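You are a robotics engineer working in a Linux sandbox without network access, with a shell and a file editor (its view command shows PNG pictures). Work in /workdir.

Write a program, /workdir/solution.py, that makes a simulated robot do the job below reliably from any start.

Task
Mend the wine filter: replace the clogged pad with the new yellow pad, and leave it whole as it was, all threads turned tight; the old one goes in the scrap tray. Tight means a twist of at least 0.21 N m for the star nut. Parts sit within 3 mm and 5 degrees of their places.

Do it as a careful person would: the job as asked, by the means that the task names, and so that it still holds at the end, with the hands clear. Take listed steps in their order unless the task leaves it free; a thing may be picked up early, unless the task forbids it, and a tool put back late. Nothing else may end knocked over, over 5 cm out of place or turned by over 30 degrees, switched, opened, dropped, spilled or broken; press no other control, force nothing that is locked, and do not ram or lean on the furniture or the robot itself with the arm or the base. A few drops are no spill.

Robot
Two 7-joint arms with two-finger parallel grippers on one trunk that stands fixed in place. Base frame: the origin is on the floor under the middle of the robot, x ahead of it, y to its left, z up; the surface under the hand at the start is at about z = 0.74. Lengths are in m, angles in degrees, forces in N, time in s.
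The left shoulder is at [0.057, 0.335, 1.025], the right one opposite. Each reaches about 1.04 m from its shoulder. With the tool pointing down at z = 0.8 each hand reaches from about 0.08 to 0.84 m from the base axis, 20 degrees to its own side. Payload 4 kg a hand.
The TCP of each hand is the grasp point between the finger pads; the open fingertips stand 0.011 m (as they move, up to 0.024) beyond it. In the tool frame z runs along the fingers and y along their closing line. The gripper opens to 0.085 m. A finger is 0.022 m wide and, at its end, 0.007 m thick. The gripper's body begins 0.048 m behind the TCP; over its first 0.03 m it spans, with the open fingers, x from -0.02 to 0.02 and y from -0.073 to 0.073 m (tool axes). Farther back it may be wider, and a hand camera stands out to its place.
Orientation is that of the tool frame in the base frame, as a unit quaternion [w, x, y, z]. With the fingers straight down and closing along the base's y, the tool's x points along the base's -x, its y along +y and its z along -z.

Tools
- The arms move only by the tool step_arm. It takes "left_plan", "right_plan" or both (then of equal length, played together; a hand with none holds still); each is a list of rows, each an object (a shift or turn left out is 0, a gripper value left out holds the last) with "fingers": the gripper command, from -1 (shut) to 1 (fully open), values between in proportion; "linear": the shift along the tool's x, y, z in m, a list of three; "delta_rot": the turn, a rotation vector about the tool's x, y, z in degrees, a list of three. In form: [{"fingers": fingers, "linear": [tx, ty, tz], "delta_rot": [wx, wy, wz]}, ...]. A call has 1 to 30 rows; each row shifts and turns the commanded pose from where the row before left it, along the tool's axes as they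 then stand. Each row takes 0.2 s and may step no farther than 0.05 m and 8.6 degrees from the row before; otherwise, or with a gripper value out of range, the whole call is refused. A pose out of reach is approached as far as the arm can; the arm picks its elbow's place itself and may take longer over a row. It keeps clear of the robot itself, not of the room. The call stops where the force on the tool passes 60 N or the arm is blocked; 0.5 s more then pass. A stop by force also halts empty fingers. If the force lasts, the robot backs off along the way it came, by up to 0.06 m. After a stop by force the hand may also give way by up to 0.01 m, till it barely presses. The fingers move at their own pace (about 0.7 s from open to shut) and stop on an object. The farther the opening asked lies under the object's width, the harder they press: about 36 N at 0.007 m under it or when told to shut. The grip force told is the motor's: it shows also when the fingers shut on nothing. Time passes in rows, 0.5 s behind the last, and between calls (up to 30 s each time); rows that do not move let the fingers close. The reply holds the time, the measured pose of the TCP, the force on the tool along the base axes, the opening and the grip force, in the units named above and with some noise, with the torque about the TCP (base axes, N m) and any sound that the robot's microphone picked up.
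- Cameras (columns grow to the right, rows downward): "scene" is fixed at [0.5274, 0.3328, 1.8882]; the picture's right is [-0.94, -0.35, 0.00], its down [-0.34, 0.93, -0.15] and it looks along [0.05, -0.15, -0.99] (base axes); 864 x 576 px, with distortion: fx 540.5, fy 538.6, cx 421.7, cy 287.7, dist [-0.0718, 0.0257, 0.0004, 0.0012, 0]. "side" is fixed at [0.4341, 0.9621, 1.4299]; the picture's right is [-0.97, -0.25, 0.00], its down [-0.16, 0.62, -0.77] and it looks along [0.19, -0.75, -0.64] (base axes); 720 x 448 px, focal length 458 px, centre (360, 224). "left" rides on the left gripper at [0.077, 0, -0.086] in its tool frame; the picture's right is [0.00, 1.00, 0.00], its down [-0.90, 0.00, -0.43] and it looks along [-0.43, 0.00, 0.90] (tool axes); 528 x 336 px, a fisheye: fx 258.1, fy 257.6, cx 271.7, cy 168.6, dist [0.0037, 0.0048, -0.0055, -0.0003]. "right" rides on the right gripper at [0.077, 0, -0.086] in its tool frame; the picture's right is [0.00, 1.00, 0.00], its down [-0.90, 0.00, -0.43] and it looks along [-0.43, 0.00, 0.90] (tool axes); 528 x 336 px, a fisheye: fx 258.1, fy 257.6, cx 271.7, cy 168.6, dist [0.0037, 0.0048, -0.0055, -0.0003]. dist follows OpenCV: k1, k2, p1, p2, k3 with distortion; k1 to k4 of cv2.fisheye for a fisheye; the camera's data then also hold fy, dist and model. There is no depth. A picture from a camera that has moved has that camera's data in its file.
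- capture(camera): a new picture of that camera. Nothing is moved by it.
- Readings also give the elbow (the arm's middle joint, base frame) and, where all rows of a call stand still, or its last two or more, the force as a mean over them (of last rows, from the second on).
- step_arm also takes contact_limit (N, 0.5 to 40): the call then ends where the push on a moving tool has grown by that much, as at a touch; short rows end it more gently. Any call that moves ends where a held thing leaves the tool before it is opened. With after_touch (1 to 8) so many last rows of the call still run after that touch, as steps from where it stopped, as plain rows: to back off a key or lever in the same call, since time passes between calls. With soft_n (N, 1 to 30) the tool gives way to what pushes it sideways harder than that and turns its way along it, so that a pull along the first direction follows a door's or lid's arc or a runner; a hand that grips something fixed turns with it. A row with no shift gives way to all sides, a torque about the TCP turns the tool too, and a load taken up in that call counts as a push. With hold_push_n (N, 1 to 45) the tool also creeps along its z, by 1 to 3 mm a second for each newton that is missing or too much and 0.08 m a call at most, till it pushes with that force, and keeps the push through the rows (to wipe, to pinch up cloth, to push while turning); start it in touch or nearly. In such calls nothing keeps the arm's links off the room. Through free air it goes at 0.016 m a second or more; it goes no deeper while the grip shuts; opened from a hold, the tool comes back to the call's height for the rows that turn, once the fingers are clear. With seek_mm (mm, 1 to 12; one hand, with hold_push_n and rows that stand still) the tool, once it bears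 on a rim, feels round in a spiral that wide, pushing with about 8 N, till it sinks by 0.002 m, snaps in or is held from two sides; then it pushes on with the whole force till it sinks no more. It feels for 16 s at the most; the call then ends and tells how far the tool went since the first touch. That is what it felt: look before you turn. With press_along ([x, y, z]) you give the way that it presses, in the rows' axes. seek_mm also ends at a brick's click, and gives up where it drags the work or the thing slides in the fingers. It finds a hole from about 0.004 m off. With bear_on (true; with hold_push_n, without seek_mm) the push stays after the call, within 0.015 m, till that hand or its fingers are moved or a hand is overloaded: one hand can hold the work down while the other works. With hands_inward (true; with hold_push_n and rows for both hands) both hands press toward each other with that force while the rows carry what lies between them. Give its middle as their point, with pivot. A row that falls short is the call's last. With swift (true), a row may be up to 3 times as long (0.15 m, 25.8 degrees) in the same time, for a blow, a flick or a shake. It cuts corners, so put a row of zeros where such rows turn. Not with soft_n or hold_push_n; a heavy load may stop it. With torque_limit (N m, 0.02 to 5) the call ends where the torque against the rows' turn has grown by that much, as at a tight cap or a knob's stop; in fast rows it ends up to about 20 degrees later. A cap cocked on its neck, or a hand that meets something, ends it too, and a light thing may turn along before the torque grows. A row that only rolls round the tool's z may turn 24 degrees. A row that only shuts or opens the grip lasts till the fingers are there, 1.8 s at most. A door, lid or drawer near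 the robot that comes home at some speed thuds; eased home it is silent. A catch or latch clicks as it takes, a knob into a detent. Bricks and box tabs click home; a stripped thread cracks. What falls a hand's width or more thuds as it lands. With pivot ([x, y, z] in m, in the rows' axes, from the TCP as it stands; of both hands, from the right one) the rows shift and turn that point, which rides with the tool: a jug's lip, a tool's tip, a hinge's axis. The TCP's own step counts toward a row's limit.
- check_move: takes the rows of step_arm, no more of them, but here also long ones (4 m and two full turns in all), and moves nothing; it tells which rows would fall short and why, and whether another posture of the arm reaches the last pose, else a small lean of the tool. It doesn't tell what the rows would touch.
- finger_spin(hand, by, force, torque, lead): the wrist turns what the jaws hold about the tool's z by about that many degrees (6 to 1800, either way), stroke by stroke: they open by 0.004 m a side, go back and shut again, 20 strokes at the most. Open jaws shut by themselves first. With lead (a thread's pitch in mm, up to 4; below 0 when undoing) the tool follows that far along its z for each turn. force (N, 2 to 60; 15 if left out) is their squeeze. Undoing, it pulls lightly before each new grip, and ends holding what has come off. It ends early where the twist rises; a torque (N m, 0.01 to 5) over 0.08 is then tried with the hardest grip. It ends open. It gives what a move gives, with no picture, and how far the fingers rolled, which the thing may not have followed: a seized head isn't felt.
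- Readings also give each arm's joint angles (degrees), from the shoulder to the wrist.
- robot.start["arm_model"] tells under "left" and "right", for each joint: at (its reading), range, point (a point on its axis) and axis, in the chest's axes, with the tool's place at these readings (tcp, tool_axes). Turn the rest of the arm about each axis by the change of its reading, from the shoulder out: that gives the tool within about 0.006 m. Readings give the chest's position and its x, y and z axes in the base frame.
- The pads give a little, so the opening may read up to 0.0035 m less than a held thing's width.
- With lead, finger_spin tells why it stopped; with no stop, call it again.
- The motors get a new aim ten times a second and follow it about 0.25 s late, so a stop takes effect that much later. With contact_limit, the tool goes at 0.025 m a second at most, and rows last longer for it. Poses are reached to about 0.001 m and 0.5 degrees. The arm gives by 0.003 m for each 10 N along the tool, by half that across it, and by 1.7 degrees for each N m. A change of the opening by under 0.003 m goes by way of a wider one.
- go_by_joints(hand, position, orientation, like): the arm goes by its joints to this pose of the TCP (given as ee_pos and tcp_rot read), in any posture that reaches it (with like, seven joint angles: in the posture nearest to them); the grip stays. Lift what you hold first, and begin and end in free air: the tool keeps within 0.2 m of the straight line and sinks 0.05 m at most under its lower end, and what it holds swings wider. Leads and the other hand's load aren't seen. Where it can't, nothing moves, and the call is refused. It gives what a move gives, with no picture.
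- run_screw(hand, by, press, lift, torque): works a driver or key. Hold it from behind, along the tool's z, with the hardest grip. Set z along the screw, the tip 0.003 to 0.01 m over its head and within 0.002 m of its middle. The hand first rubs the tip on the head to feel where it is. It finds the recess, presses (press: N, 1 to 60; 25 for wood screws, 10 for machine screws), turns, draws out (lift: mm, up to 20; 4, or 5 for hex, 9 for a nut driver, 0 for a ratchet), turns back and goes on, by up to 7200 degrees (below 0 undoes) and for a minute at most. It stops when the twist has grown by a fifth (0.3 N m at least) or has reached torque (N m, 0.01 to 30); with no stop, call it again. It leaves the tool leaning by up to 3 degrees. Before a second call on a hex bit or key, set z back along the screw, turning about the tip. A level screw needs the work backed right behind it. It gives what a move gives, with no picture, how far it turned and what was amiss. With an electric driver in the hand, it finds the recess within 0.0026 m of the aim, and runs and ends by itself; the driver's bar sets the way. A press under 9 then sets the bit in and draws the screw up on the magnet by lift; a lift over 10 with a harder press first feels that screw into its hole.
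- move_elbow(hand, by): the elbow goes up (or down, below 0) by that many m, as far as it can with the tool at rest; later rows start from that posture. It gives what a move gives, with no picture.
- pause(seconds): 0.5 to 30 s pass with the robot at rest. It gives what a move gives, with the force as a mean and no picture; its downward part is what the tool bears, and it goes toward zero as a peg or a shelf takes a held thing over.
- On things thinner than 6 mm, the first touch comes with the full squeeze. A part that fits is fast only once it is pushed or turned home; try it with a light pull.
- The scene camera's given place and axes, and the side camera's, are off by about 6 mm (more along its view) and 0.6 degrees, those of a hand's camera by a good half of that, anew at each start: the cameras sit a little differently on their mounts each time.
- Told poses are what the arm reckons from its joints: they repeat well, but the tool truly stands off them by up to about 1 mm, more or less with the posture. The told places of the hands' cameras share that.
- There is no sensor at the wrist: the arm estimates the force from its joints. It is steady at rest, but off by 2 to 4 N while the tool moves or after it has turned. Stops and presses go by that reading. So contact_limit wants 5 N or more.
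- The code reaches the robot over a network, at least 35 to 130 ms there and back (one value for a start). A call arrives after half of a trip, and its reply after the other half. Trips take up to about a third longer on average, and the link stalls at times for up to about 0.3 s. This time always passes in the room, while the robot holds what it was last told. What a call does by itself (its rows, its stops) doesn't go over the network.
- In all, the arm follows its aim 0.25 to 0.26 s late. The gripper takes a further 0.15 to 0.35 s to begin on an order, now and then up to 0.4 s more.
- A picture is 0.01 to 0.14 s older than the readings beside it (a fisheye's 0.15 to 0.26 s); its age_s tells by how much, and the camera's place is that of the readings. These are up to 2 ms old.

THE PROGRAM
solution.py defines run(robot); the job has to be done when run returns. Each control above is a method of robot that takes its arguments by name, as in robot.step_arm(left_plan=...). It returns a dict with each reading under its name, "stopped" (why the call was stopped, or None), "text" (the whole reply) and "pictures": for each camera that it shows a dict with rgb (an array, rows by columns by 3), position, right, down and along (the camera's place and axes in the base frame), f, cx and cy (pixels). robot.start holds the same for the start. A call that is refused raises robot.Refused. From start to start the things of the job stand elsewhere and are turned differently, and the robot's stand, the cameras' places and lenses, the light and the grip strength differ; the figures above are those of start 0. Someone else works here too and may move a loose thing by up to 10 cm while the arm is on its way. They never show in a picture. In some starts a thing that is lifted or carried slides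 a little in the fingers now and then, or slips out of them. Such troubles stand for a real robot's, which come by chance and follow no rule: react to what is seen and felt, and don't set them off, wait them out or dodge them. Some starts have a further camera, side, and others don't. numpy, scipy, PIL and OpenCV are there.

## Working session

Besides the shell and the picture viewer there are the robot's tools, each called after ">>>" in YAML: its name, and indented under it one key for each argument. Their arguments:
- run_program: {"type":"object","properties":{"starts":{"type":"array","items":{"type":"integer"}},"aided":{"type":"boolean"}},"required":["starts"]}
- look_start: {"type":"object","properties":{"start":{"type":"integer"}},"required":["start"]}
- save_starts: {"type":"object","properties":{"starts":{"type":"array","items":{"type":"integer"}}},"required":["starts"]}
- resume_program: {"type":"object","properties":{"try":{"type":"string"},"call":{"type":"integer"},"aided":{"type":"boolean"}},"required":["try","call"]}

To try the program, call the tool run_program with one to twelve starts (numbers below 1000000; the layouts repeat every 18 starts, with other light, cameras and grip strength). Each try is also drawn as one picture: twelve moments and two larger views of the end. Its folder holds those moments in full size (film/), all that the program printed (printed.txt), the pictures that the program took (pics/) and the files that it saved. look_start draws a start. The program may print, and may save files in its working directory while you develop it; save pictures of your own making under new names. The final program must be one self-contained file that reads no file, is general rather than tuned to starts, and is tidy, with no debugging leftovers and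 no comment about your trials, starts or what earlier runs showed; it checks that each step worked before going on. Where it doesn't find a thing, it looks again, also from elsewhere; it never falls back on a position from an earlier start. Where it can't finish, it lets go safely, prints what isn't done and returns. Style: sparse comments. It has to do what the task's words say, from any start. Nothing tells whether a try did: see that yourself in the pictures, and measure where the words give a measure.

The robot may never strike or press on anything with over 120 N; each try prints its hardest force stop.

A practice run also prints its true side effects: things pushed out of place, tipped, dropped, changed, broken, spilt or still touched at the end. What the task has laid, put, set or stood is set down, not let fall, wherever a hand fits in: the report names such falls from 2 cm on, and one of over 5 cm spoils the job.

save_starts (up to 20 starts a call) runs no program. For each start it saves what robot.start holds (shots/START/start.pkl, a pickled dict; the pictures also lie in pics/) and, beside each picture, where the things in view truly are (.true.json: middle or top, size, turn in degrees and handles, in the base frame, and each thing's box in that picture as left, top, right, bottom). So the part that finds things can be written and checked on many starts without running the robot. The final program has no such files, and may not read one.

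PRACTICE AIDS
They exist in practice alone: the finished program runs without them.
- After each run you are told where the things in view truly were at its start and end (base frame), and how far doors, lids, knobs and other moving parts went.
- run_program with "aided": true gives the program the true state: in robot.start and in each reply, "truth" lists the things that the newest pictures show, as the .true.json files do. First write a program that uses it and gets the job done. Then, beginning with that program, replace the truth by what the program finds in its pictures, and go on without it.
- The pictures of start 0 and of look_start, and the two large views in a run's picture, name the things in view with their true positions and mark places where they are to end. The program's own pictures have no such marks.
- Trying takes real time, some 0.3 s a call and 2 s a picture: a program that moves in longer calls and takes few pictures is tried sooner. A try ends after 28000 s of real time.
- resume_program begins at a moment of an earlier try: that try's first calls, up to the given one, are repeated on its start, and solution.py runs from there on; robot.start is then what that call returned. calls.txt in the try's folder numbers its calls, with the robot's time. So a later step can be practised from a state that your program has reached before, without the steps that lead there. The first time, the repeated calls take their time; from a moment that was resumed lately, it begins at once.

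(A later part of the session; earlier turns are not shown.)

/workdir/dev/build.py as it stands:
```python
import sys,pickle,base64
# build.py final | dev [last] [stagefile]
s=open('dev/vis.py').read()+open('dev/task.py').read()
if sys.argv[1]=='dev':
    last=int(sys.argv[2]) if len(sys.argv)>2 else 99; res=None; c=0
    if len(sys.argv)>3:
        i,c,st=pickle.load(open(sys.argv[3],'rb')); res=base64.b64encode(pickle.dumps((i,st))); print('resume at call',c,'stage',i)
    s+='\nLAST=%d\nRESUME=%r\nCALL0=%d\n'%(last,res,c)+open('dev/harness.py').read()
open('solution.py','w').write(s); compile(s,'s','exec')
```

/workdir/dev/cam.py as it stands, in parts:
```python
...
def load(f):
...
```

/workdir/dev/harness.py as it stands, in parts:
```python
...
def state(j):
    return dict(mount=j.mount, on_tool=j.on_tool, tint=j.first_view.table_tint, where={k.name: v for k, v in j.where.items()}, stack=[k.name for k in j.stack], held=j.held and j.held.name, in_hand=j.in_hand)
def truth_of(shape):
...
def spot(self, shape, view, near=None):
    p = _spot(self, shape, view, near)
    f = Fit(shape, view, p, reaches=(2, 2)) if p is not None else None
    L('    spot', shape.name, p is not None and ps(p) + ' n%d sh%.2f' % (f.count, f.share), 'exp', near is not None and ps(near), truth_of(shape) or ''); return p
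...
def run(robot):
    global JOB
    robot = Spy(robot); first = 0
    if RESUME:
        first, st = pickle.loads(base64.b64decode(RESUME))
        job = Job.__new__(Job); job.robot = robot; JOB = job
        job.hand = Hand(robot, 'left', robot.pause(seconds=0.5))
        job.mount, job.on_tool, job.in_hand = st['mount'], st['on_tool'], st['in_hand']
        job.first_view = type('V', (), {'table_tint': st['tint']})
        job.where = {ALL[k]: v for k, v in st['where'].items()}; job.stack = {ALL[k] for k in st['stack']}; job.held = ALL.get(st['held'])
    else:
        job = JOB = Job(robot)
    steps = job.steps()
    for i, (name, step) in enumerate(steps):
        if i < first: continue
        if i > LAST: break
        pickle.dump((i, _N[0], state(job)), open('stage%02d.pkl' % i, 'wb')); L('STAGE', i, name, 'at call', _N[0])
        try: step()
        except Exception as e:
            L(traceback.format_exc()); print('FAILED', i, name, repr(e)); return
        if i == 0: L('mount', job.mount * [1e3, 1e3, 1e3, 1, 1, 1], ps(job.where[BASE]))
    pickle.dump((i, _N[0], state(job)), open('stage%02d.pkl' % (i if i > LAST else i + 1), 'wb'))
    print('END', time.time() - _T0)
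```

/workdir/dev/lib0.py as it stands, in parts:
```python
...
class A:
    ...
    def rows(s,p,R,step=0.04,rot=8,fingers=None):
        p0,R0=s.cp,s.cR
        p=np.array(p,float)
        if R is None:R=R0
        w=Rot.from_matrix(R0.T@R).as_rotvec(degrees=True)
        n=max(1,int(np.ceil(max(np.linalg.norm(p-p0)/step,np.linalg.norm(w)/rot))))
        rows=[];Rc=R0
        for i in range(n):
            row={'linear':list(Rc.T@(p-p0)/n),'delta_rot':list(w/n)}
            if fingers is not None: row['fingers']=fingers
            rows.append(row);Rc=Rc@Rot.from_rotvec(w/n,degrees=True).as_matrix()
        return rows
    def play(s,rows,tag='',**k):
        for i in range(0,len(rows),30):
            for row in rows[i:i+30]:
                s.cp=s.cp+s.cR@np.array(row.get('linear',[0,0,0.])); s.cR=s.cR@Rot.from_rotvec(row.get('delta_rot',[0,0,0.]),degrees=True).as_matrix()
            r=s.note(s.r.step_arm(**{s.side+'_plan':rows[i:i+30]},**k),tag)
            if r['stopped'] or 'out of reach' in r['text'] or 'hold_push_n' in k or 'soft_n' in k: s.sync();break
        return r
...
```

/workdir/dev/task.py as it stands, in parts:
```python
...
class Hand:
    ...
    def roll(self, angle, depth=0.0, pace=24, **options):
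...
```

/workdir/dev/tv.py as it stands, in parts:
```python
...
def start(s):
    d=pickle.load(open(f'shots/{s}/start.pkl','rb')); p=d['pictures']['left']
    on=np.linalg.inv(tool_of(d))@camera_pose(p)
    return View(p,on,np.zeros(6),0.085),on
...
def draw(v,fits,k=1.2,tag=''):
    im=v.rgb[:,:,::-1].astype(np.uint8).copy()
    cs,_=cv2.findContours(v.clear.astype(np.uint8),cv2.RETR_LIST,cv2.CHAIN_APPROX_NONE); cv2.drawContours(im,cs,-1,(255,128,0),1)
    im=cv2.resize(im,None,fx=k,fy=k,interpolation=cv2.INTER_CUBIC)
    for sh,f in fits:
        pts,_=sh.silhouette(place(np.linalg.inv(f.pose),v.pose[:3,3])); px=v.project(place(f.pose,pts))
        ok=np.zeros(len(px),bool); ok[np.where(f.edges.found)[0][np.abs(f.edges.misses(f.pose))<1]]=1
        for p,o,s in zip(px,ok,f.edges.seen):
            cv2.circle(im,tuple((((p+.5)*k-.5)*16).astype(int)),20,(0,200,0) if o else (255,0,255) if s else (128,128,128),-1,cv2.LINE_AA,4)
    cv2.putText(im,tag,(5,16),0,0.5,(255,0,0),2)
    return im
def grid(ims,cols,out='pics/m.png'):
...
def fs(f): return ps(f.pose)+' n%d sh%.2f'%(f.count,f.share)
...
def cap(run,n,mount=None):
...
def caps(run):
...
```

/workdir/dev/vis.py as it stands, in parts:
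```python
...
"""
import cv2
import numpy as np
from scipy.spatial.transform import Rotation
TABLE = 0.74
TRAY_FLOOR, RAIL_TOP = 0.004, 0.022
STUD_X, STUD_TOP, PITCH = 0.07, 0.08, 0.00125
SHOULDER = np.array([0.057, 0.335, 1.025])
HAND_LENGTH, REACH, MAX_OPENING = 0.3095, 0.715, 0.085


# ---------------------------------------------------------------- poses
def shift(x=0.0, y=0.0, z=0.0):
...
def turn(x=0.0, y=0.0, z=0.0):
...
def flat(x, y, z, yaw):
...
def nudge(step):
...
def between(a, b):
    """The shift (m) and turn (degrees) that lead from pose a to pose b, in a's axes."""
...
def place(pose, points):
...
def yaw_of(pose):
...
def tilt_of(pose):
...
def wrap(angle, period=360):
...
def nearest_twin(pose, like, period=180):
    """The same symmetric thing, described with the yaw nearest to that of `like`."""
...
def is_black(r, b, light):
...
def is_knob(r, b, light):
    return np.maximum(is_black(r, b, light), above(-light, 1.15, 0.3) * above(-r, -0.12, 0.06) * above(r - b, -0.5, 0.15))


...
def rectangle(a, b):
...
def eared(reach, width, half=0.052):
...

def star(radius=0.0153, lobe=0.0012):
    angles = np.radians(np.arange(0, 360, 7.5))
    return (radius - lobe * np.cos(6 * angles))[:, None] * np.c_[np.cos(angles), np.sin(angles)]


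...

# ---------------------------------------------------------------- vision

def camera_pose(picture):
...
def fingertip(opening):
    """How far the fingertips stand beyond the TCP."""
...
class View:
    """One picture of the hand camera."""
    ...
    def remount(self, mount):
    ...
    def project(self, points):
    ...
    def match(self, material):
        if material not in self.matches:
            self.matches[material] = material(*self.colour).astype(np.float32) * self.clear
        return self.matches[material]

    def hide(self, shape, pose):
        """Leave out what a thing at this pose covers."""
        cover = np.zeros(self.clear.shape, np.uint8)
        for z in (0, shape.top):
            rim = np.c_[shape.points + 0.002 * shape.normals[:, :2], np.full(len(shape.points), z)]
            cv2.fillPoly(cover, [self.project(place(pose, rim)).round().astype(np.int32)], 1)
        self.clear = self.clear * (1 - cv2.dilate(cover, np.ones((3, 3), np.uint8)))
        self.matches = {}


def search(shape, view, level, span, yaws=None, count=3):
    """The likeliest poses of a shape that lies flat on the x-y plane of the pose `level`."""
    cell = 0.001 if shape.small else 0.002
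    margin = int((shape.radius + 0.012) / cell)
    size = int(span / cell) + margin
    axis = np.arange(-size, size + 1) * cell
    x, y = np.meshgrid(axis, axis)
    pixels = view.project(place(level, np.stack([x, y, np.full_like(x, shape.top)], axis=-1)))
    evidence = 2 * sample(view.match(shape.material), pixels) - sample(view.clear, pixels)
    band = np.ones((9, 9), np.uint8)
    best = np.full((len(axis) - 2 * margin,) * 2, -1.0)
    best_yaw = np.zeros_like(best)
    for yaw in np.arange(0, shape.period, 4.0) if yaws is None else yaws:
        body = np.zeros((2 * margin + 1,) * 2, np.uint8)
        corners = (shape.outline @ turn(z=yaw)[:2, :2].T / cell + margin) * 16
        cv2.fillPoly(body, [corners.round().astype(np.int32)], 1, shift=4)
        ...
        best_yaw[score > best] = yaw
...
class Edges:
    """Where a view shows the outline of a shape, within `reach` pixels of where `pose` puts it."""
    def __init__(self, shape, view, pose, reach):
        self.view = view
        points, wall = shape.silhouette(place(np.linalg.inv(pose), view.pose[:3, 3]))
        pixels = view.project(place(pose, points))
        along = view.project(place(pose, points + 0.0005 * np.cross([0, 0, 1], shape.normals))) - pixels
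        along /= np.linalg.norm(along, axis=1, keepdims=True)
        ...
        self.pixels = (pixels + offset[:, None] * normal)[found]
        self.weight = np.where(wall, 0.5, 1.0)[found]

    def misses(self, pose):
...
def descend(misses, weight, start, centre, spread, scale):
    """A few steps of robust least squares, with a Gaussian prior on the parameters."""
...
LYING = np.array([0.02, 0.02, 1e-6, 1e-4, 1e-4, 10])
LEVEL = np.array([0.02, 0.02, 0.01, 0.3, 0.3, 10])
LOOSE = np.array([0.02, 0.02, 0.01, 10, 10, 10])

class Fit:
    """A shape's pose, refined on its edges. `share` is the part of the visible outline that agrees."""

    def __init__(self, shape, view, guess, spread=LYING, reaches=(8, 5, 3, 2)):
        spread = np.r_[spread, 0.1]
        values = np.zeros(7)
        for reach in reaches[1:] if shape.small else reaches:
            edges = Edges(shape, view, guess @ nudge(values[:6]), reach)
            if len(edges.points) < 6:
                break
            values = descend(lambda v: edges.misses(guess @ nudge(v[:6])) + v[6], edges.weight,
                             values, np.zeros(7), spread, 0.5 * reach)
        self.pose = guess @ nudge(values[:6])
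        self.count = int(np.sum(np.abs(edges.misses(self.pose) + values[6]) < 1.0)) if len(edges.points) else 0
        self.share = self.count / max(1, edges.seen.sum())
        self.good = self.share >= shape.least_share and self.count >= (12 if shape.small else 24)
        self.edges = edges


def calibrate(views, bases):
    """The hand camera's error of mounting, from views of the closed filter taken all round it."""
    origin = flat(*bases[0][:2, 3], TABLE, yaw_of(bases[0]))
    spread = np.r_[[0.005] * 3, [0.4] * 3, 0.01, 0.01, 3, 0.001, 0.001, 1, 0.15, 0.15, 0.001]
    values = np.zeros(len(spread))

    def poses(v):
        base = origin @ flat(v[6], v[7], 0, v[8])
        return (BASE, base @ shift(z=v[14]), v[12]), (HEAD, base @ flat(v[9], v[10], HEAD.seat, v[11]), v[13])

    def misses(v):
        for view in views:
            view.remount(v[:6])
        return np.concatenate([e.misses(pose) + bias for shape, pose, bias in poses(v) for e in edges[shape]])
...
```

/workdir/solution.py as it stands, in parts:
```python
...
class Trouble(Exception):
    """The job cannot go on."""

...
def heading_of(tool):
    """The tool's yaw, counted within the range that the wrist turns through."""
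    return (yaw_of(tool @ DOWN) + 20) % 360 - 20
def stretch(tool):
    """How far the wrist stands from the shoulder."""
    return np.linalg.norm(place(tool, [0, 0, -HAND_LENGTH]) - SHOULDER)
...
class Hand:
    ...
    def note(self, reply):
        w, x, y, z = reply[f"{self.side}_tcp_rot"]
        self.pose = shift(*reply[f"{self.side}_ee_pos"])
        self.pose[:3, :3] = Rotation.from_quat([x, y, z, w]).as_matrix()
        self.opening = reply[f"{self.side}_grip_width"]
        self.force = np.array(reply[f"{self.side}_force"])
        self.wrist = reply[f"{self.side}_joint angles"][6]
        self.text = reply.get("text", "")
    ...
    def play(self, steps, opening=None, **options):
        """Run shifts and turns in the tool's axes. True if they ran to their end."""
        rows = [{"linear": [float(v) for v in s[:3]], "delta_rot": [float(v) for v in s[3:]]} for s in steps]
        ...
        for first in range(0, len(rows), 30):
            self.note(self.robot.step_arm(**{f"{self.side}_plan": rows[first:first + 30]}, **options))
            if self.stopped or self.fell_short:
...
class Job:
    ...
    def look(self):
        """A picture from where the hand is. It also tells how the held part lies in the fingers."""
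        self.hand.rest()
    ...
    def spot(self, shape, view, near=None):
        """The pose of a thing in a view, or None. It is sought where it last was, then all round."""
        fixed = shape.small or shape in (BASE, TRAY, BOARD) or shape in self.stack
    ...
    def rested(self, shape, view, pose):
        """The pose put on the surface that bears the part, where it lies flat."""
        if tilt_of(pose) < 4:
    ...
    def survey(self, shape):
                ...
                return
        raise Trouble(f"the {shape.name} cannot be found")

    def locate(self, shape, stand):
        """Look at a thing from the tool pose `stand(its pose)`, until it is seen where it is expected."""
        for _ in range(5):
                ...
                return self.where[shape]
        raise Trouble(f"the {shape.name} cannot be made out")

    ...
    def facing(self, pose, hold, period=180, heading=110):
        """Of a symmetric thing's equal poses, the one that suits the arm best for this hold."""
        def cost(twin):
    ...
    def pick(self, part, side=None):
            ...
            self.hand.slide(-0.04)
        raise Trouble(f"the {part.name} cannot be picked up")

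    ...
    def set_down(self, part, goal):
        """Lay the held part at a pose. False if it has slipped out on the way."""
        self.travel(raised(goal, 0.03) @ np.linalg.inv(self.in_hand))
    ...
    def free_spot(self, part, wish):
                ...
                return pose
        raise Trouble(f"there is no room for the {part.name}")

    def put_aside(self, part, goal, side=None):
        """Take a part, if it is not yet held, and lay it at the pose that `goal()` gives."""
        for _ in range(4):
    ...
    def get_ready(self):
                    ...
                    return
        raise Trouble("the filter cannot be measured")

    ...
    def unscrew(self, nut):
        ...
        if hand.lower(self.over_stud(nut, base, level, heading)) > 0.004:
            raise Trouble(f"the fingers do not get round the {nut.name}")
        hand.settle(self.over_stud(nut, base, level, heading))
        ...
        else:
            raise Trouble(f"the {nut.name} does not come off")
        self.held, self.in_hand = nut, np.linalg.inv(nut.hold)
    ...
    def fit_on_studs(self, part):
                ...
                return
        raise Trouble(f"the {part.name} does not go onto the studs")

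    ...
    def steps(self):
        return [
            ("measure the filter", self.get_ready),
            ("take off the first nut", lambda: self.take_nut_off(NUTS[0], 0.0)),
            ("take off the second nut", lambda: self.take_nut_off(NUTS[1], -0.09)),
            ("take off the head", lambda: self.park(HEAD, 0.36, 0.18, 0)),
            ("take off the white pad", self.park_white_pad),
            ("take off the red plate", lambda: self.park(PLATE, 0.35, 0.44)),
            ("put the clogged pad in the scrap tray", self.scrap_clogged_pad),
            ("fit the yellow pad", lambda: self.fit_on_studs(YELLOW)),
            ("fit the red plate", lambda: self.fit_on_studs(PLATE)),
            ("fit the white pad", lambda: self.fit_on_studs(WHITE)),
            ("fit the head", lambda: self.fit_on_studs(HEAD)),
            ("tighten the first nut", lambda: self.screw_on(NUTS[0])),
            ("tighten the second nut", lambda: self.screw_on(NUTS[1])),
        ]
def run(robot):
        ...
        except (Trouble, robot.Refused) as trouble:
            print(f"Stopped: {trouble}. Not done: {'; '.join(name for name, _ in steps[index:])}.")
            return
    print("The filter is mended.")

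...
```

View /workdir/pics/m.png

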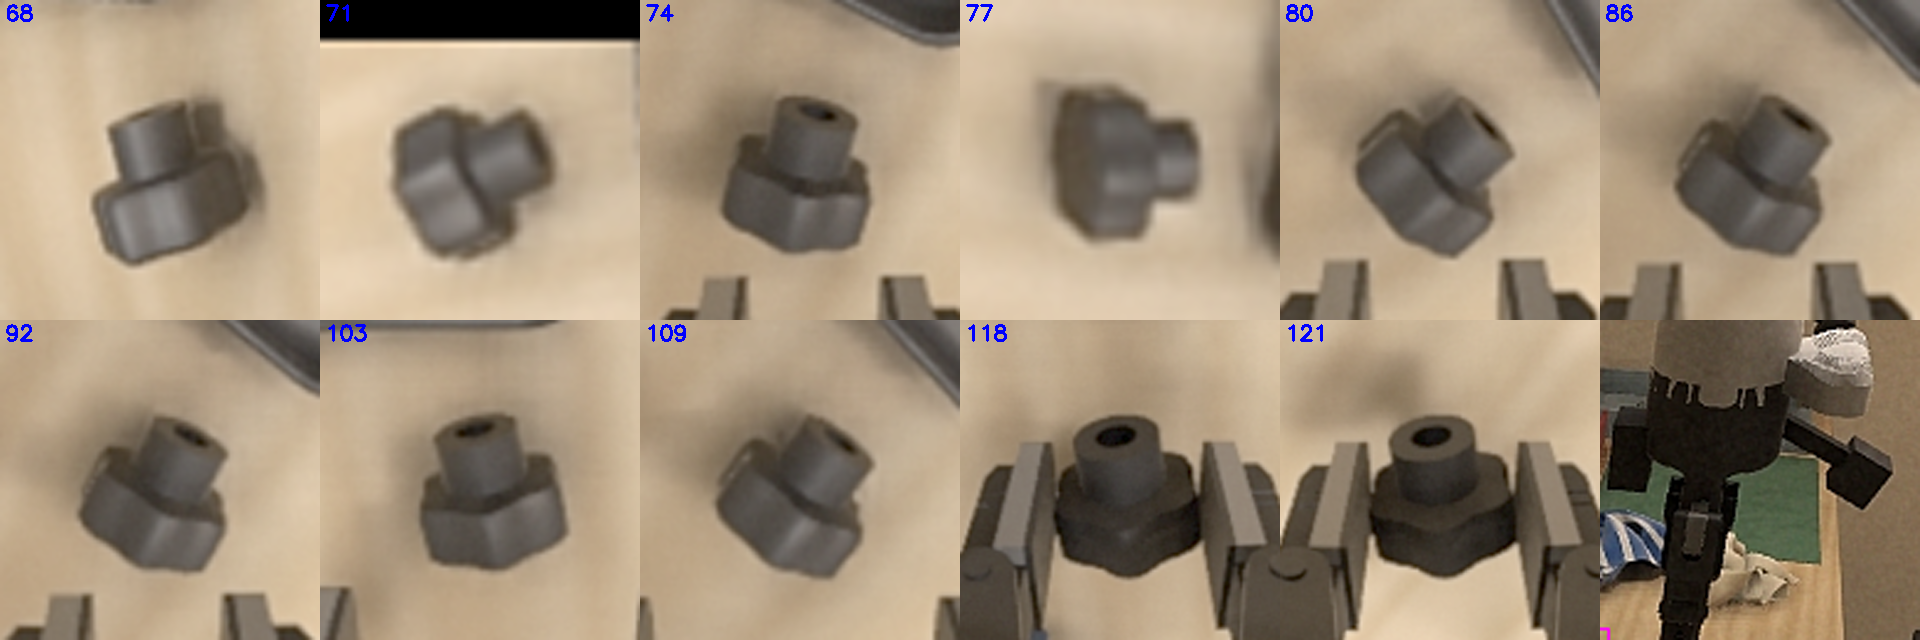

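```bash
cd /workdir && python3 - <<'E'
s=open('dev/vis.py').read()
s=s.replace("import cv2\n","import copy\n\nimport cv2\n",1)
a=s.index('def star('); b=s.index('# ---------------------------------------------------------------- vision')
s=s[:a]+'''def ring(radius, z, angles):
    angles = np.radians(angles)
    return np.c_[radius * np.cos(angles), radius * np.sin(angles), np.full(len(angles), z)]


class Shape:
    """An upright prism of one material. `boxes` (half length, half width, height) are the room it takes."""

    small, period = False, 180

    def __init__(self, name, outline, bottom, top, material, boxes, corner=0.003, spacing=0.004, share=0.6):
        self.name, self.bottom, self.top, self.material = name, bottom, top, material
        self.boxes, self.least_share = boxes, share
        self.outline = np.array(outline)
        self.radius = np.linalg.norm(self.outline, axis=1).max()
        points, tangents = [], []
        for a, b in zip(self.outline, np.roll(self.outline, -1, axis=0)):
            length = np.linalg.norm(b - a)
            along = (b - a) / length
            count = max(1, int((length - 2 * corner) / spacing))
            for i in range(count):
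                points.append(a + along * (corner + (i + 0.5) * (length - 2 * corner) / count))
                tangents.append([*along, 0])
        self.points, self.tangents = np.array(points), np.array(tangents)

    def rim(self, z):
        return np.c_[self.points, np.full(len(self.points), z)]

    def silhouette(self, eye):
        """Points, tangents and weights of the outline seen from `eye` (own axes).

        Where a wall shows, the outline is its lower edge, which shadows make less sure.
        """
        wall = np.cross(eye - self.rim(0), self.tangents)[:, 2] > 0
        return np.c_[self.points, np.where(wall, self.bottom, self.top)], self.tangents, np.where(wall, 0.5, 1.0)


class Part(Shape):
    """A part of the filter: its height in the stack, where the TCP holds it and its width there."""

    def __init__(self, *shape, seat, hold, width, **options):
        super().__init__(*shape, **options)
        self.seat, self.hold, self.width = seat, hold @ DOWN, width


class Nut(Part):
    """A six-lobed knob on a round hub. Its outline is known from every side."""

    small, period = True, 60
    KNOB_MIDDLE, HEIGHT = 0.02, 0.026
    UPRIGHT = np.eye(4)
    ON_SIDE = shift(-0.013, 0, 0.0145) @ turn(y=90) @ turn(z=30)
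    UPSIDE_DOWN = shift(z=HEIGHT) @ turn(y=180)

    def __init__(self, name, stud):
        lobes = np.add.outer(np.arange(30, 360, 60), [-6, 6]).ravel()
        super().__init__(name, ring(0.0162, 0, lobes)[:, :2], 0, self.HEIGHT, is_knob, [(0.0165, 0.0165, self.HEIGHT)],
                         corner=0, seat=0.068, hold=shift(z=0.031), width=0.0285)
        self.stud = stud
        self.bodies = [np.r_[ring(0.0162, 0.0135, lobes), ring(0.0162, 0.0242, lobes), ring(0.0146, 0.026, lobes)],
                       np.vstack([ring(0.0087, z, np.arange(0, 360, 20)) for z in (0, 0.0135)])]

    def silhouette(self, eye):
        frame = Rotation.align_vectors([eye - [0, 0, 0.015]], [[0, 0, 1]])[0].as_matrix()

        def seen(points):
            local = (points - eye) @ frame
            return (1000 * local[:, :2] / -local[:, 2:]).astype(np.float32)

        hulls = [body[cv2.convexHull(seen(body), returnPoints=False).ravel()] for body in self.bodies]
        points, tangents = [], []
        for hull, other in zip(hulls, map(seen, hulls[::-1])):
            for a, b in zip(hull, np.roll(hull, -1, axis=0)):
                length = np.linalg.norm(b - a)
                count = max(1, round(length / 0.0022))
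                samples = a + (b - a) * (np.arange(count)[:, None] + 0.5) / count
                for point, pixel in zip(samples, seen(samples)):
                    if cv2.pointPolygonTest(other, tuple(map(float, pixel)), True) < -2:
                        points.append(point)
                        tangents.append((b - a) / length)
        return np.array(points), np.array(tangents), np.ones(len(points))


DOWN = turn(y=180)
PAD, SLAB = eared(0.112, 0.014), eared(0.092, 0.021)
PAD_BOXES = [(0.052, 0.052, 0.004), (0.112, 0.014, 0.004)]
SLAB_BOXES = [(0.052, 0.052, 0.012), (0.092, 0.021, 0.012)]
BASE = Shape("filter base", rectangle(0.095, 0.07), 0, 0.022, is_blue,
             [(0.095, 0.07, 0.022), (0.07, 0.097, 0.017), (0.052, 0.052, 0.036), (0.075, 0.005, STUD_TOP)], corner=0.005)
TRAY = Shape("scrap tray", rectangle(0.135, 0.075), 0, 0.021, is_black, [(0.135, 0.075, 0.022)],
             corner=0.018, spacing=0.007)
BOARD = Shape("pad board", rectangle(0.13, 0.145), 0, 0.01, is_brown, [(0.13, 0.145, 0.01), (0.045, 0.135, RAIL_TOP)],
              corner=0.006, spacing=0.008, share=0.5)
CLOGGED = Part("clogged pad", PAD, 0, 0.004, is_wine, PAD_BOXES, seat=0.036, hold=shift(0.097, 0, 0.021), width=0.028)
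YELLOW = Part("yellow pad", PAD, 0, 0.004, is_yellow, PAD_BOXES, seat=0.036, hold=shift(0.097, 0, 0.021), width=0.028)
PLATE = Part("red plate", SLAB, 0, 0.012, is_red, SLAB_BOXES, seat=0.04, hold=shift(0.078, 0, 0.024), width=0.042,
             share=0.5)
WHITE = Part("white pad", PAD, 0, 0.004, is_pale, PAD_BOXES, seat=0.052, hold=shift(0.106, 0, 0.021), width=0.028)
HEAD = Part("filter head", SLAB, 0.012, 0.012, is_pale, SLAB_BOXES + [(0.015, 0.015, 0.073)], seat=0.056,
            hold=flat(0, 0, 0.046, 90), width=0.03)
NUTS = [Nut("first star nut", STUD_X), Nut("second star nut", -STUD_X)]


'''+s[b:]
a=s.index('    def hide('); b=s.index('def search(')
s=s[:a]+'''    def without(self, things):
        """The same view, leaving out what these (shape, pose) pairs cover."""
        cover = np.zeros(self.clear.shape, np.uint8)
        for shape, pose in things:
            for z in (0, shape.top / 2, shape.top):
                cv2.fillPoly(cover, [self.project(place(pose, shape.rim(z))).round().astype(np.int32)], 1)
        view = copy.copy(self)
        view.clear = self.clear * (1 - cv2.dilate(cover, np.ones((5, 5), np.uint8)))
        return view


'''+s[b:]
s=s.replace("material(*self.colour).astype(np.float32) * self.clear","material(*self.colour).astype(np.float32)")
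s=s.replace("        return self.matches[material]\n","        return self.matches[material] * self.clear\n")
s=s.replace("def search(shape, view, level, span, yaws=None, count=3):","def search(shape, view, level, span, count=3):")
s=s.replace("np.arange(0, shape.period, 4.0) if yaws is None else yaws:","np.arange(0, shape.period, 30 if shape.small else 4):")
s=s.replace('''        points, wall = shape.silhouette(''','''        points, tangents, weight = shape.silhouette(''')
s=s.replace("points + 0.0005 * np.cross([0, 0, 1], shape.normals)","points + 0.0005 * tangents")
s=s.replace("self.weight = np.where(wall, 0.5, 1.0)[found]","self.weight = weight[found]")
a=s.index('class Fit:'); b=s.index('def calibrate(')
s=s[:a]+'''class Fit:
    """A shape's pose, refined on its edges. `share` is the part of the visible outline that agrees.

    `spread` tells how far the guess may be off, along and about the base axes.
    """

    def __init__(self, shape, view, guess, spread=LYING, reaches=(8, 5, 3, 2)):
        origin = shift(*guess[:3, 3])
        attitude = np.linalg.inv(origin) @ guess

        def pose(v):
            return origin @ nudge(v[:6]) @ attitude

        spread = np.r_[spread, 0.1]
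        values = np.zeros(7)
        self.pose, self.count, self.share, self.good = guess, 0, 0.0, False
        for reach in reaches[1:] if shape.small else reaches:
            edges = Edges(shape, view, pose(values), reach)
            if len(edges.points) < 6:
                return
            values = descend(lambda v: edges.misses(pose(v)) + v[6], edges.weight,
                             values, np.zeros(7), spread, 0.5 * reach)
        self.pose, self.edges = pose(values), edges
        agree = np.abs(edges.misses(self.pose) + values[6]) < 1.0
        self.count = int(agree.sum())
        self.share = self.count / edges.seen.sum()
        self.visible = edges.seen.mean()
        weakest = np.linalg.eigvalsh(edges.normal[agree].T @ edges.normal[agree])[0]
        self.good = self.share >= shape.least_share and weakest >= (1.5 if shape.small else 5)


'''+s[b:]
open('dev/vis.py','w').write(s)
t=open('dev/tv.py').read().replace("pts,_=sh.silhouette","pts,_,_=sh.silhouette").replace("        ok=np.zeros(len(px),bool); ok[np.where(f.edges.found)[0][np.abs(f.edges.misses(f.pose))<1]]=1\n        for p,o,s in zip(px,ok,f.edges.seen):","        e=Edges(sh,v,f.pose,2); ok=np.zeros(len(px),bool)\n        if len(e.points): ok[np.where(e.found)[0][np.abs(e.misses(f.pose))<1]]=1\n        for p,o,s in zip(px,ok,e.seen):")
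open('dev/tv.py','w').write(t)
E
cat > dev/t9.py <<'E'
from tv import *
ims=[]; N=NUTS[0]
def best(v,c,rests):
    out=[]
    for nm,rest,yaws in rests:
        fs_=[Fit(N,v,flat(c[0],c[1],c[2],a)@rest) for a in yaws]
        f=max(fs_,key=lambda f:f.share); out.append((nm,f))
    return out
R=[('up',N.UPRIGHT,(0,30)),('side',N.ON_SIDE,range(0,360,30)),('inv',N.UPSIDE_DOWN,(0,30))]
for run,n,k in [('010_start0',n,0) for n in (68,74,77,80,92,103)]+[('010_start5',n,1) for n in caps('010_start5') if 119<n<128]+[('010_start5',5,2),('010_start5',20,2)]:
    v=cap(run,n); T=[t for t in v.truth if t['name']=='star nut']
    t=[t for t in T if t['tilt']>45][0] if k==0 else T[-1]
    c=np.array(t['centre']); t0=time.time()
    o=best(v,[c[0]+.002,c[1]-.001,TABLE if k<2 else .808],R); f=max([f for _,f in o],key=lambda f:f.share)
    e=f.edges.misses(f.pose) if f.count else np.zeros(1)
    print(n,c*1e3,t['yaw'],[(nm,f.count,round(f.share,2)) for nm,f in o],place(f.pose,[0,0,.013])*1e3,'mean %.2f rms %.2f'%(e.mean(),e.std()),'%.2fs'%(time.time()-t0))
    p=v.project(c); x,y=int(p[0]),int(p[1]); d=np.linalg.norm(c-v.pose[:3,3]); r=int(258*0.03/d)
    im=draw(v,[(N,f)],5); im=cv2.copyMakeBorder(im,500,500,500,500,0)[5*(y-r)+500:5*(y+r)+500,5*(x-r)+500:5*(x+r)+500]; im=(255*(im/255)**0.6).astype(np.uint8); ims.append(cv2.resize(im,(320,320)))
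for run,n in (('010_start5',134),('010_start5',137),('010_start2',140),('009_start0',64)):
    if n not in caps(run): n=min(caps(run),key=lambda m:abs(m-n))
    v=cap(run,n); f=Fit(N,v,v.tool@np.linalg.inv(N.hold),[.002,.002,.001,.5,.5,1]); print(run,n,fs(f),[t['centre'] for t in v.truth if t['name']=='star nut'])
    ims.append(cv2.resize(draw(v,[(N,f)],4)[560:1120,800:1360],(320,320)))
grid(ims,5)
E
python3 dev/t9.py
```

```text
68 [592.  19. 754.] -175.0 [('up', 31, np.float64(0.54)), ('side', 59, np.float64(0.95)), ('inv', 40, np.float64(0.68))] [592.89  21.07 754.5 ] mean -0.17 rms 0.37 0.23s
74 [592.  19. 754.] -175.0 [('up', 31, np.float64(0.53)), ('side', 56, np.float64(0.9)), ('inv', 13, np.float64(0.25))] [591.64  19.87 754.5 ] mean -0.32 rms 0.50 0.16s
77 [592.  19. 754.] -175.0 [('up', 42, np.float64(0.72)), ('side', 61, np.float64(1.0)), ('inv', 44, np.float64(0.83))] [592.66  19.2  754.5 ] mean -0.04 rms 0.26 0.15s
80 [592.  19. 754.] -175.0 [('up', 34, np.float64(0.6)), ('side', 60, np.float64(0.97)), ('inv', 18, np.float64(0.33))] [591.49  19.43 754.5 ] mean -0.38 rms 0.47 0.22s
92 [592.  19. 754.] -175.0 [('up', 32, np.float64(0.55)), ('side', 63, np.float64(0.98)), ('inv', 10, np.float64(0.2))] [591.34  19.45 754.5 ] mean -0.36 rms 0.42 0.14s
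103 [595.  19. 754.] -176.0 [('up', 33, np.float64(0.57)), ('side', 58, np.float64(0.95)), ('inv', 21, np.float64(0.4))] [594.1   19.07 754.5 ] mean -0.35 rms 0.42 0.14s
122 [446. -35. 753.] -6.0 [('up', 12, np.float64(1.0)), ('side', 13, np.float64(1.0)), ('inv', 0, 0.0)] [447.96 -34.21 753.  ] mean -0.09 rms 0.43 0.13s
125 [446. -35. 753.] -6.0 [('up', 58, np.float64(1.0)), ('side', 47, np.float64(0.76)), ('inv', 58, np.float64(1.0))] [446.56 -34.99 753.  ] mean 0.02 rms 0.21 0.21s
5 [631. 107. 821.] -112.0 [('up', 33, np.float64(0.69)), ('side', 26, np.float64(0.39)), ('inv', 32, np.float64(0.67))] [630.52 105.06 821.  ] mean 0.20 rms 0.31 0.27s
20 [631. 107. 821.] -112.0 [('up', 35, np.float64(0.6)), ('side', 21, np.float64(0.33)), ('inv', 24, np.float64(0.41))] [630.47 106.51 821.  ] mean -0.25 rms 0.40 0.23s
010_start5 134 (447.1 -35.9 770.9 | yaw 113.50 rx -0.10 ry -0.34) n24 sh1.00 [[0.362, -0.003, 0.753], [0.447, -0.035, 0.782]]
010_start5 137 (361.6 -102.3 772.9 | yaw 120.05 rx -0.09 ry -0.41) n24 sh1.00 [[0.362, -0.003, 0.753], [0.361, -0.102, 0.784]]
010_start2 140 (358.9 -99.2 767.4 | yaw 120.36 rx 0.16 ry -0.10) n26 sh1.00 [[0.357, -0.002, 0.753], [0.358, -0.098, 0.776]]
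009_start0 64 (360.7 -1.2 773.1 | yaw 120.18 rx 0.48 ry -0.16) n26 sh1.00 [[0.361, -0.001, 0.784], [0.706, 0.124, 0.821]]
```

View /workdir/pics/m.png

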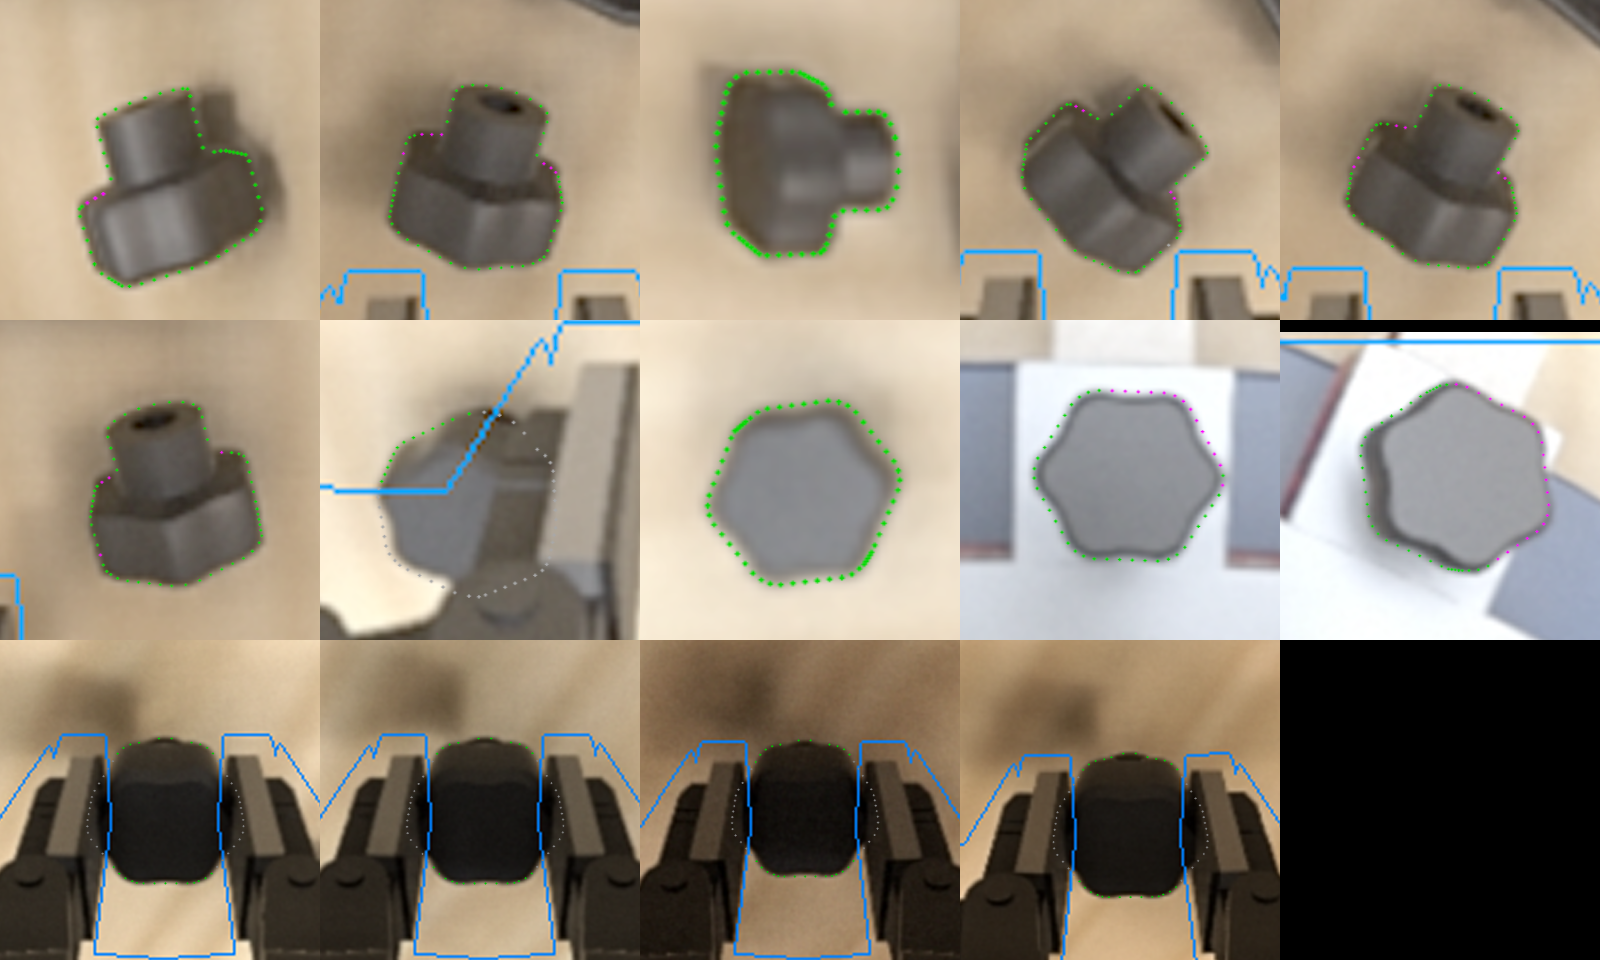

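```bash
cd /workdir && python3 - <<'E'
s=open('dev/vis.py').read()
s=s.replace("ring(0.0162, 0.0135, lobes), ring(0.0162, 0.0242, lobes), ring(0.0146, 0.026, lobes)","ring(0.0164, 0.013, lobes), ring(0.0164, 0.0242, lobes), ring(0.0148, 0.026, lobes)").replace("ring(0.0087, z, np.arange(0, 360, 20)) for z in (0, 0.0135)","ring(0.0089, z, np.arange(0, 360, 20)) for z in (0, 0.013)")
s=s.replace('''    return np.maximum(is_black(r, b, light), above(-light, 1.15, 0.3) * above(-r, -0.12, 0.06) * above(r - b, -0.5, 0.15))
''','''    walls = above(-light, 1.15, 0.3) * above(-r, -0.12, 0.06) * above(r - b, -0.5, 0.15)
    return np.maximum(is_black(r, b, light - 0.35), walls)
''')
s=s.replace('''HAND_LENGTH, REACH, MAX_OPENING = 0.3095, 0.715, 0.085
''','''HAND_LENGTH, REACH, MAX_OPENING = 0.3095, 0.715, 0.085
WORK_AREA = np.array([[0.25, -0.45], [0.86, 0.8]])
''')
open('dev/vis.py','w').write(s)
E
cat > dev/task.py <<'E'


# ---------------------------------------------------------------- the hand

class Trouble(Exception):
    """The job cannot go on."""


class Slipped(Exception):
    """The held part has left the fingers."""


def tool_at(x, y, z, heading):
    return flat(x, y, z, heading) @ DOWN


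def raised(pose, height):
    return shift(z=height) @ pose


def levelled(pose, z):
    return flat(*pose[:2, 3], z, yaw_of(pose))


def heading_of(tool):
    """The tool's yaw, counted within the range that the wrist turns through."""
    return (yaw_of(tool @ DOWN) + 20) % 360 - 20


def stretch(tool):
    """How far the wrist stands from the shoulder."""
    return np.linalg.norm(place(tool, [0, 0, -HAND_LENGTH]) - SHOULDER)


def gap(a, b):
    return np.linalg.norm(a[:2, 3] - b[:2, 3])


def hand_points(opening):
    """Points on the fingers, the gripper's body, the wrist and the camera, in the tool's axes."""
    inner, tip = opening / 2, fingertip(opening)
    levels = [(0.011, inner + 0.007, tip), (0.011, inner + 0.009, tip - 0.018), (0.016, inner + 0.03, tip - 0.04),
              (0.02, 0.073, -0.048), (0.045, 0.045, -0.1), (0.05, 0.05, -0.15), (0.055, 0.055, -0.21)]
    points = [(a * x, b * y, z) for x, y, z in levels for a in (-1, 0, 1) for b in (-1, 1)]
    points += [(a * x, 0, z) for x, _, z in levels[3:] for a in (-1, 1)]
    return np.array(points + [(x, y, z) for x, z in ((0.06, -0.093), (0.095, -0.077), (0.11, -0.11)) for y in (-0.025, 0.025)])


class Hand:
    """One arm. `aim` is the commanded pose, `pose` the measured one."""

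    def __init__(self, robot, side, reading):
        self.robot, self.side = robot, side
        self.note(reading)
        self.aim = self.pose

    def note(self, reply):
        w, x, y, z = reply[f"{self.side}_tcp_rot"]
        self.pose = shift(*reply[f"{self.side}_ee_pos"])
        self.pose[:3, :3] = Rotation.from_quat([x, y, z, w]).as_matrix()
        self.opening = reply[f"{self.side}_grip_width"]
        self.force = np.array(reply[f"{self.side}_force"])
        self.wrist = reply[f"{self.side}_joint angles"][6]
        self.text = reply.get("text", "")
        self.stopped = reply.get("stopped") or ""

    def plan(self, steps):
        rows = [{"linear": [float(v) for v in s[:3]], "delta_rot": [float(v) for v in s[3:]]} for s in steps]
        return {f"{self.side}_plan": rows}

    def play(self, steps, opening=None, **options):
        """Run shifts and turns in the tool's axes. True if they ran to their end."""
        for first in range(0, len(steps), 30):
            plan, start = self.plan(steps[first:first + 30]), self.aim
            if opening is not None:
                plan[f"{self.side}_plan"][0]["fingers"] = 2 * opening / MAX_OPENING - 1
            self.note(self.robot.step_arm(**plan, **options))
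            for step in steps[first:first + 30]:
                self.aim = self.aim @ nudge(step)
            if "row's line" in self.stopped:
                way = self.aim[:3, 3] - start[:3, 3]
                self.aim = shift(*(way * (way @ (self.pose - self.aim)[:3, 3]) / (way @ way + 1e-12))) @ self.aim
            elif self.stopped or "out of reach" in self.text:
                self.aim = self.pose
            else:
                continue
            return False
        return True

    def route(self, waypoints, pace=0.04):
        here, steps = self.aim, []
        middle = 135 - self.wrist
        heading = middle + wrap(heading_of(here) - middle)
        for target in waypoints:
            goal = heading + wrap(heading_of(target) - heading)
            if abs(goal - heading) > 10:
                goal = heading_of(target)
            ends = [np.r_[pose[:3, 3], between(turn(z=yaw), pose @ DOWN)[3:], yaw]
                    for pose, yaw in ((here, heading), (target, goal))]
            change = ends[1] - ends[0]
            count = int(max(np.linalg.norm(change[:3]) / pace, np.abs(change[3:]).sum() / 8.4)) + 1
            for values in np.linspace(*ends, count + 1)[1:]:
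                pose = flat(*values[:3], values[6]) @ turn(*values[3:6]) @ DOWN
                steps.append(between(here, pose))
                here = pose
            heading = goal
        return steps

    def move(self, *waypoints, pace=0.04, **options):
        return self.play(self.route(waypoints, pace), **options)

    def settle(self, target, **options):
        """Move, then take up what the joints' friction has left over. True if the tool is there."""
        for _ in range(3):
            self.move(target, **options)
            options = {}
            error = between(target, self.pose)
            if np.linalg.norm(error[:2]) < 0.0007 and abs(error[2]) < 0.0015 and np.abs(error[3:]).max() < 0.4:
                break
            self.aim = self.aim @ nudge(0.6 * between(self.aim, self.pose))
        return np.linalg.norm(error[:3]) < 0.0025 and np.abs(error[3:]).max() < 1.5

    def lower(self, target, pace=0.005):
        """Go on until something is touched, trying twice as the force reading is rough. Returns the way left."""
        for limit in (6, 7, 8):
            before = self.pose
            done = self.move(target, pace=pace, contact_limit=limit)
            left = np.linalg.norm(between(self.pose, target)[:3])
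            if done or left < 0.005 or np.linalg.norm(between(before, self.pose)[:3]) < 0.0015:
                break
        return 0 if done else left

    def slide(self, depth, pace=0.02, **options):
        count = int(abs(depth) / pace) + 1
        return self.play([[0, 0, depth / count, 0, 0, 0]] * count, **options)

    def roll(self, angle, depth=0.0, pace=24, **options):
        count = int(abs(angle) / pace) + 1
        return self.play([[0, 0, depth / count, 0, 0, angle / count]] * count, **options)

    def grip(self, opening):
        self.play([np.zeros(6)], opening=opening)

    def rest(self):
        self.note(self.robot.pause(seconds=0.5))


# ---------------------------------------------------------------- the table and what is on it

STATIONS = [(0.58, 0.15, 180), (0.6, 0.47, 180), (0.55, -0.13, 170), (0.43, -0.1, 170), (0.43, 0.2, 180),
            (0.43, 0.5, 180), (0.68, 0.3, 180), (0.45, 0.05, 90), (0.5, 0.35, 250)]


class Bench:
    """Knows where the things are, looks for them and moves them about."""

    def __init__(self, robot):
        self.robot = robot
        self.hand = Hand(robot, "left", robot.start)
        picture = robot.start["pictures"]["left"]
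        self.on_tool = np.linalg.inv(self.hand.pose) @ camera_pose(picture)
        self.mount = np.zeros(6)
        self.first_view = View(picture, self.on_tool, self.mount, self.hand.opening)
        self.where = {}
        self.stack = {CLOGGED, PLATE, WHITE, HEAD, *NUTS}
        self.held, self.in_hand = None, None

    # -------- room

    @staticmethod
    def on_filter(part, base):
        return base @ shift(part.stud if part.small else 0, 0, part.seat)

    def things(self, but=()):
        poses = dict(self.where)
        if BASE in poses:
            poses.update({part: self.on_filter(part, poses[BASE]) for part in self.stack})
        return [(shape, pose) for shape, pose in poses.items() if shape is not self.held and shape not in but]

    def clearance(self, points, but=()):
        """The least distance of these points from any known thing, or from the back of the work area."""
        least = min(0.05, WORK_AREA[1, 0] - np.max(points[:, 0] - 0.4 * (points[:, 2] - TABLE)))
        for shape, pose in self.things(but):
            local = place(np.linalg.inv(pose), points)
            local[:, :2] = np.abs(local[:, :2])
            for box in shape.boxes:
                beyond = local - box
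                depth = np.minimum(beyond.max(axis=1), 0)
                least = min(least, np.min(np.linalg.norm(beyond.clip(0), axis=1) + depth))
        return least

    def support(self, pose, but):
        """The height of the surface under a small thing."""
        height = TABLE
        for shape, other in self.things(but):
            local = np.abs(place(np.linalg.inv(other), pose[:3, 3]))
            for x, y, top in shape.boxes[:1 if shape in (BOARD, TRAY, BASE) else 2]:
                if local[0] < x and local[1] < y and not shape.small:
                    height = max(height, other[2, 3] + (TRAY_FLOOR if shape is TRAY else top))
        return height

    def facing(self, pose, hold, period=180, heading=110, part=None):
        """Of a symmetric thing's equal poses, the one that suits the arm best for this hold."""
        def cost(twin):
            tool = twin @ hold
            crowded = 0
            if part is not None:
                crowded = max(0, 0.004 - self.clearance(place(tool, hand_points(part.width + 0.014)[6:]), [part]))
            return (abs(heading_of(tool) - heading) / 4000 + 5 * max(0, stretch(tool) - REACH + 0.01)
                    + 20 * crowded + 0.2 * (abs(heading_of(tool) - 160) > 140))
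        return min((pose @ turn(z=angle) for angle in range(0, 360, period)), key=cost)

    def free_spots(self, part, wish):
        """Bare places on the table for a part that lies like `wish`, the nearest first."""
        def box(shape, pose, margin):
            size = 2 * np.abs(shape.outline).max(axis=0) + 2 * margin
            return tuple(1000 * pose[:2, 3]), tuple(1000 * size), yaw_of(pose)

        taken = [box(shape, pose, 0.03 if shape.small or shape is BASE else 0.005) for shape, pose in self.things([part])]
        front = WORK_AREA[0, 0] + 0.04 + np.abs(place(turn(z=yaw_of(wish)), part.rim(0))[:, 0]).max()
        spots = [flat(x, y, TABLE, yaw_of(wish)) for x in np.arange(front, 0.64, 0.01) for y in np.arange(-0.2, 0.6, 0.01)]
        for spot in sorted(spots, key=lambda spot: gap(spot, wish)):
            mine = box(part, spot, 0.022)
            if not any(cv2.rotatedRectangleIntersection(mine, other)[0] for other in taken):
                yield spot

    # -------- looking

    def look(self):
        """A picture from where the hand is. It also tells how the held part lies in the fingers."""
        self.hand.rest()
        self.check_grip()
        picture = self.robot.capture(camera="left")["pictures"]["left"]
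        view = View(picture, self.on_tool, self.mount, self.hand.opening, self.first_view.table_tint)
        if self.held:
            self.refit(view)
            view = view.without([(self.held, view.tool @ self.in_hand)])
        return view

    def check_grip(self):
        if self.held and not -0.004 < self.hand.opening - self.held.width < 0.0075:
            pose = self.hand.pose @ self.in_hand
            self.where[self.held] = levelled(pose, TABLE)
            self.lost, self.held = self.held, None
            raise Slipped

    def refit(self, view):
        part, fits = self.held, []
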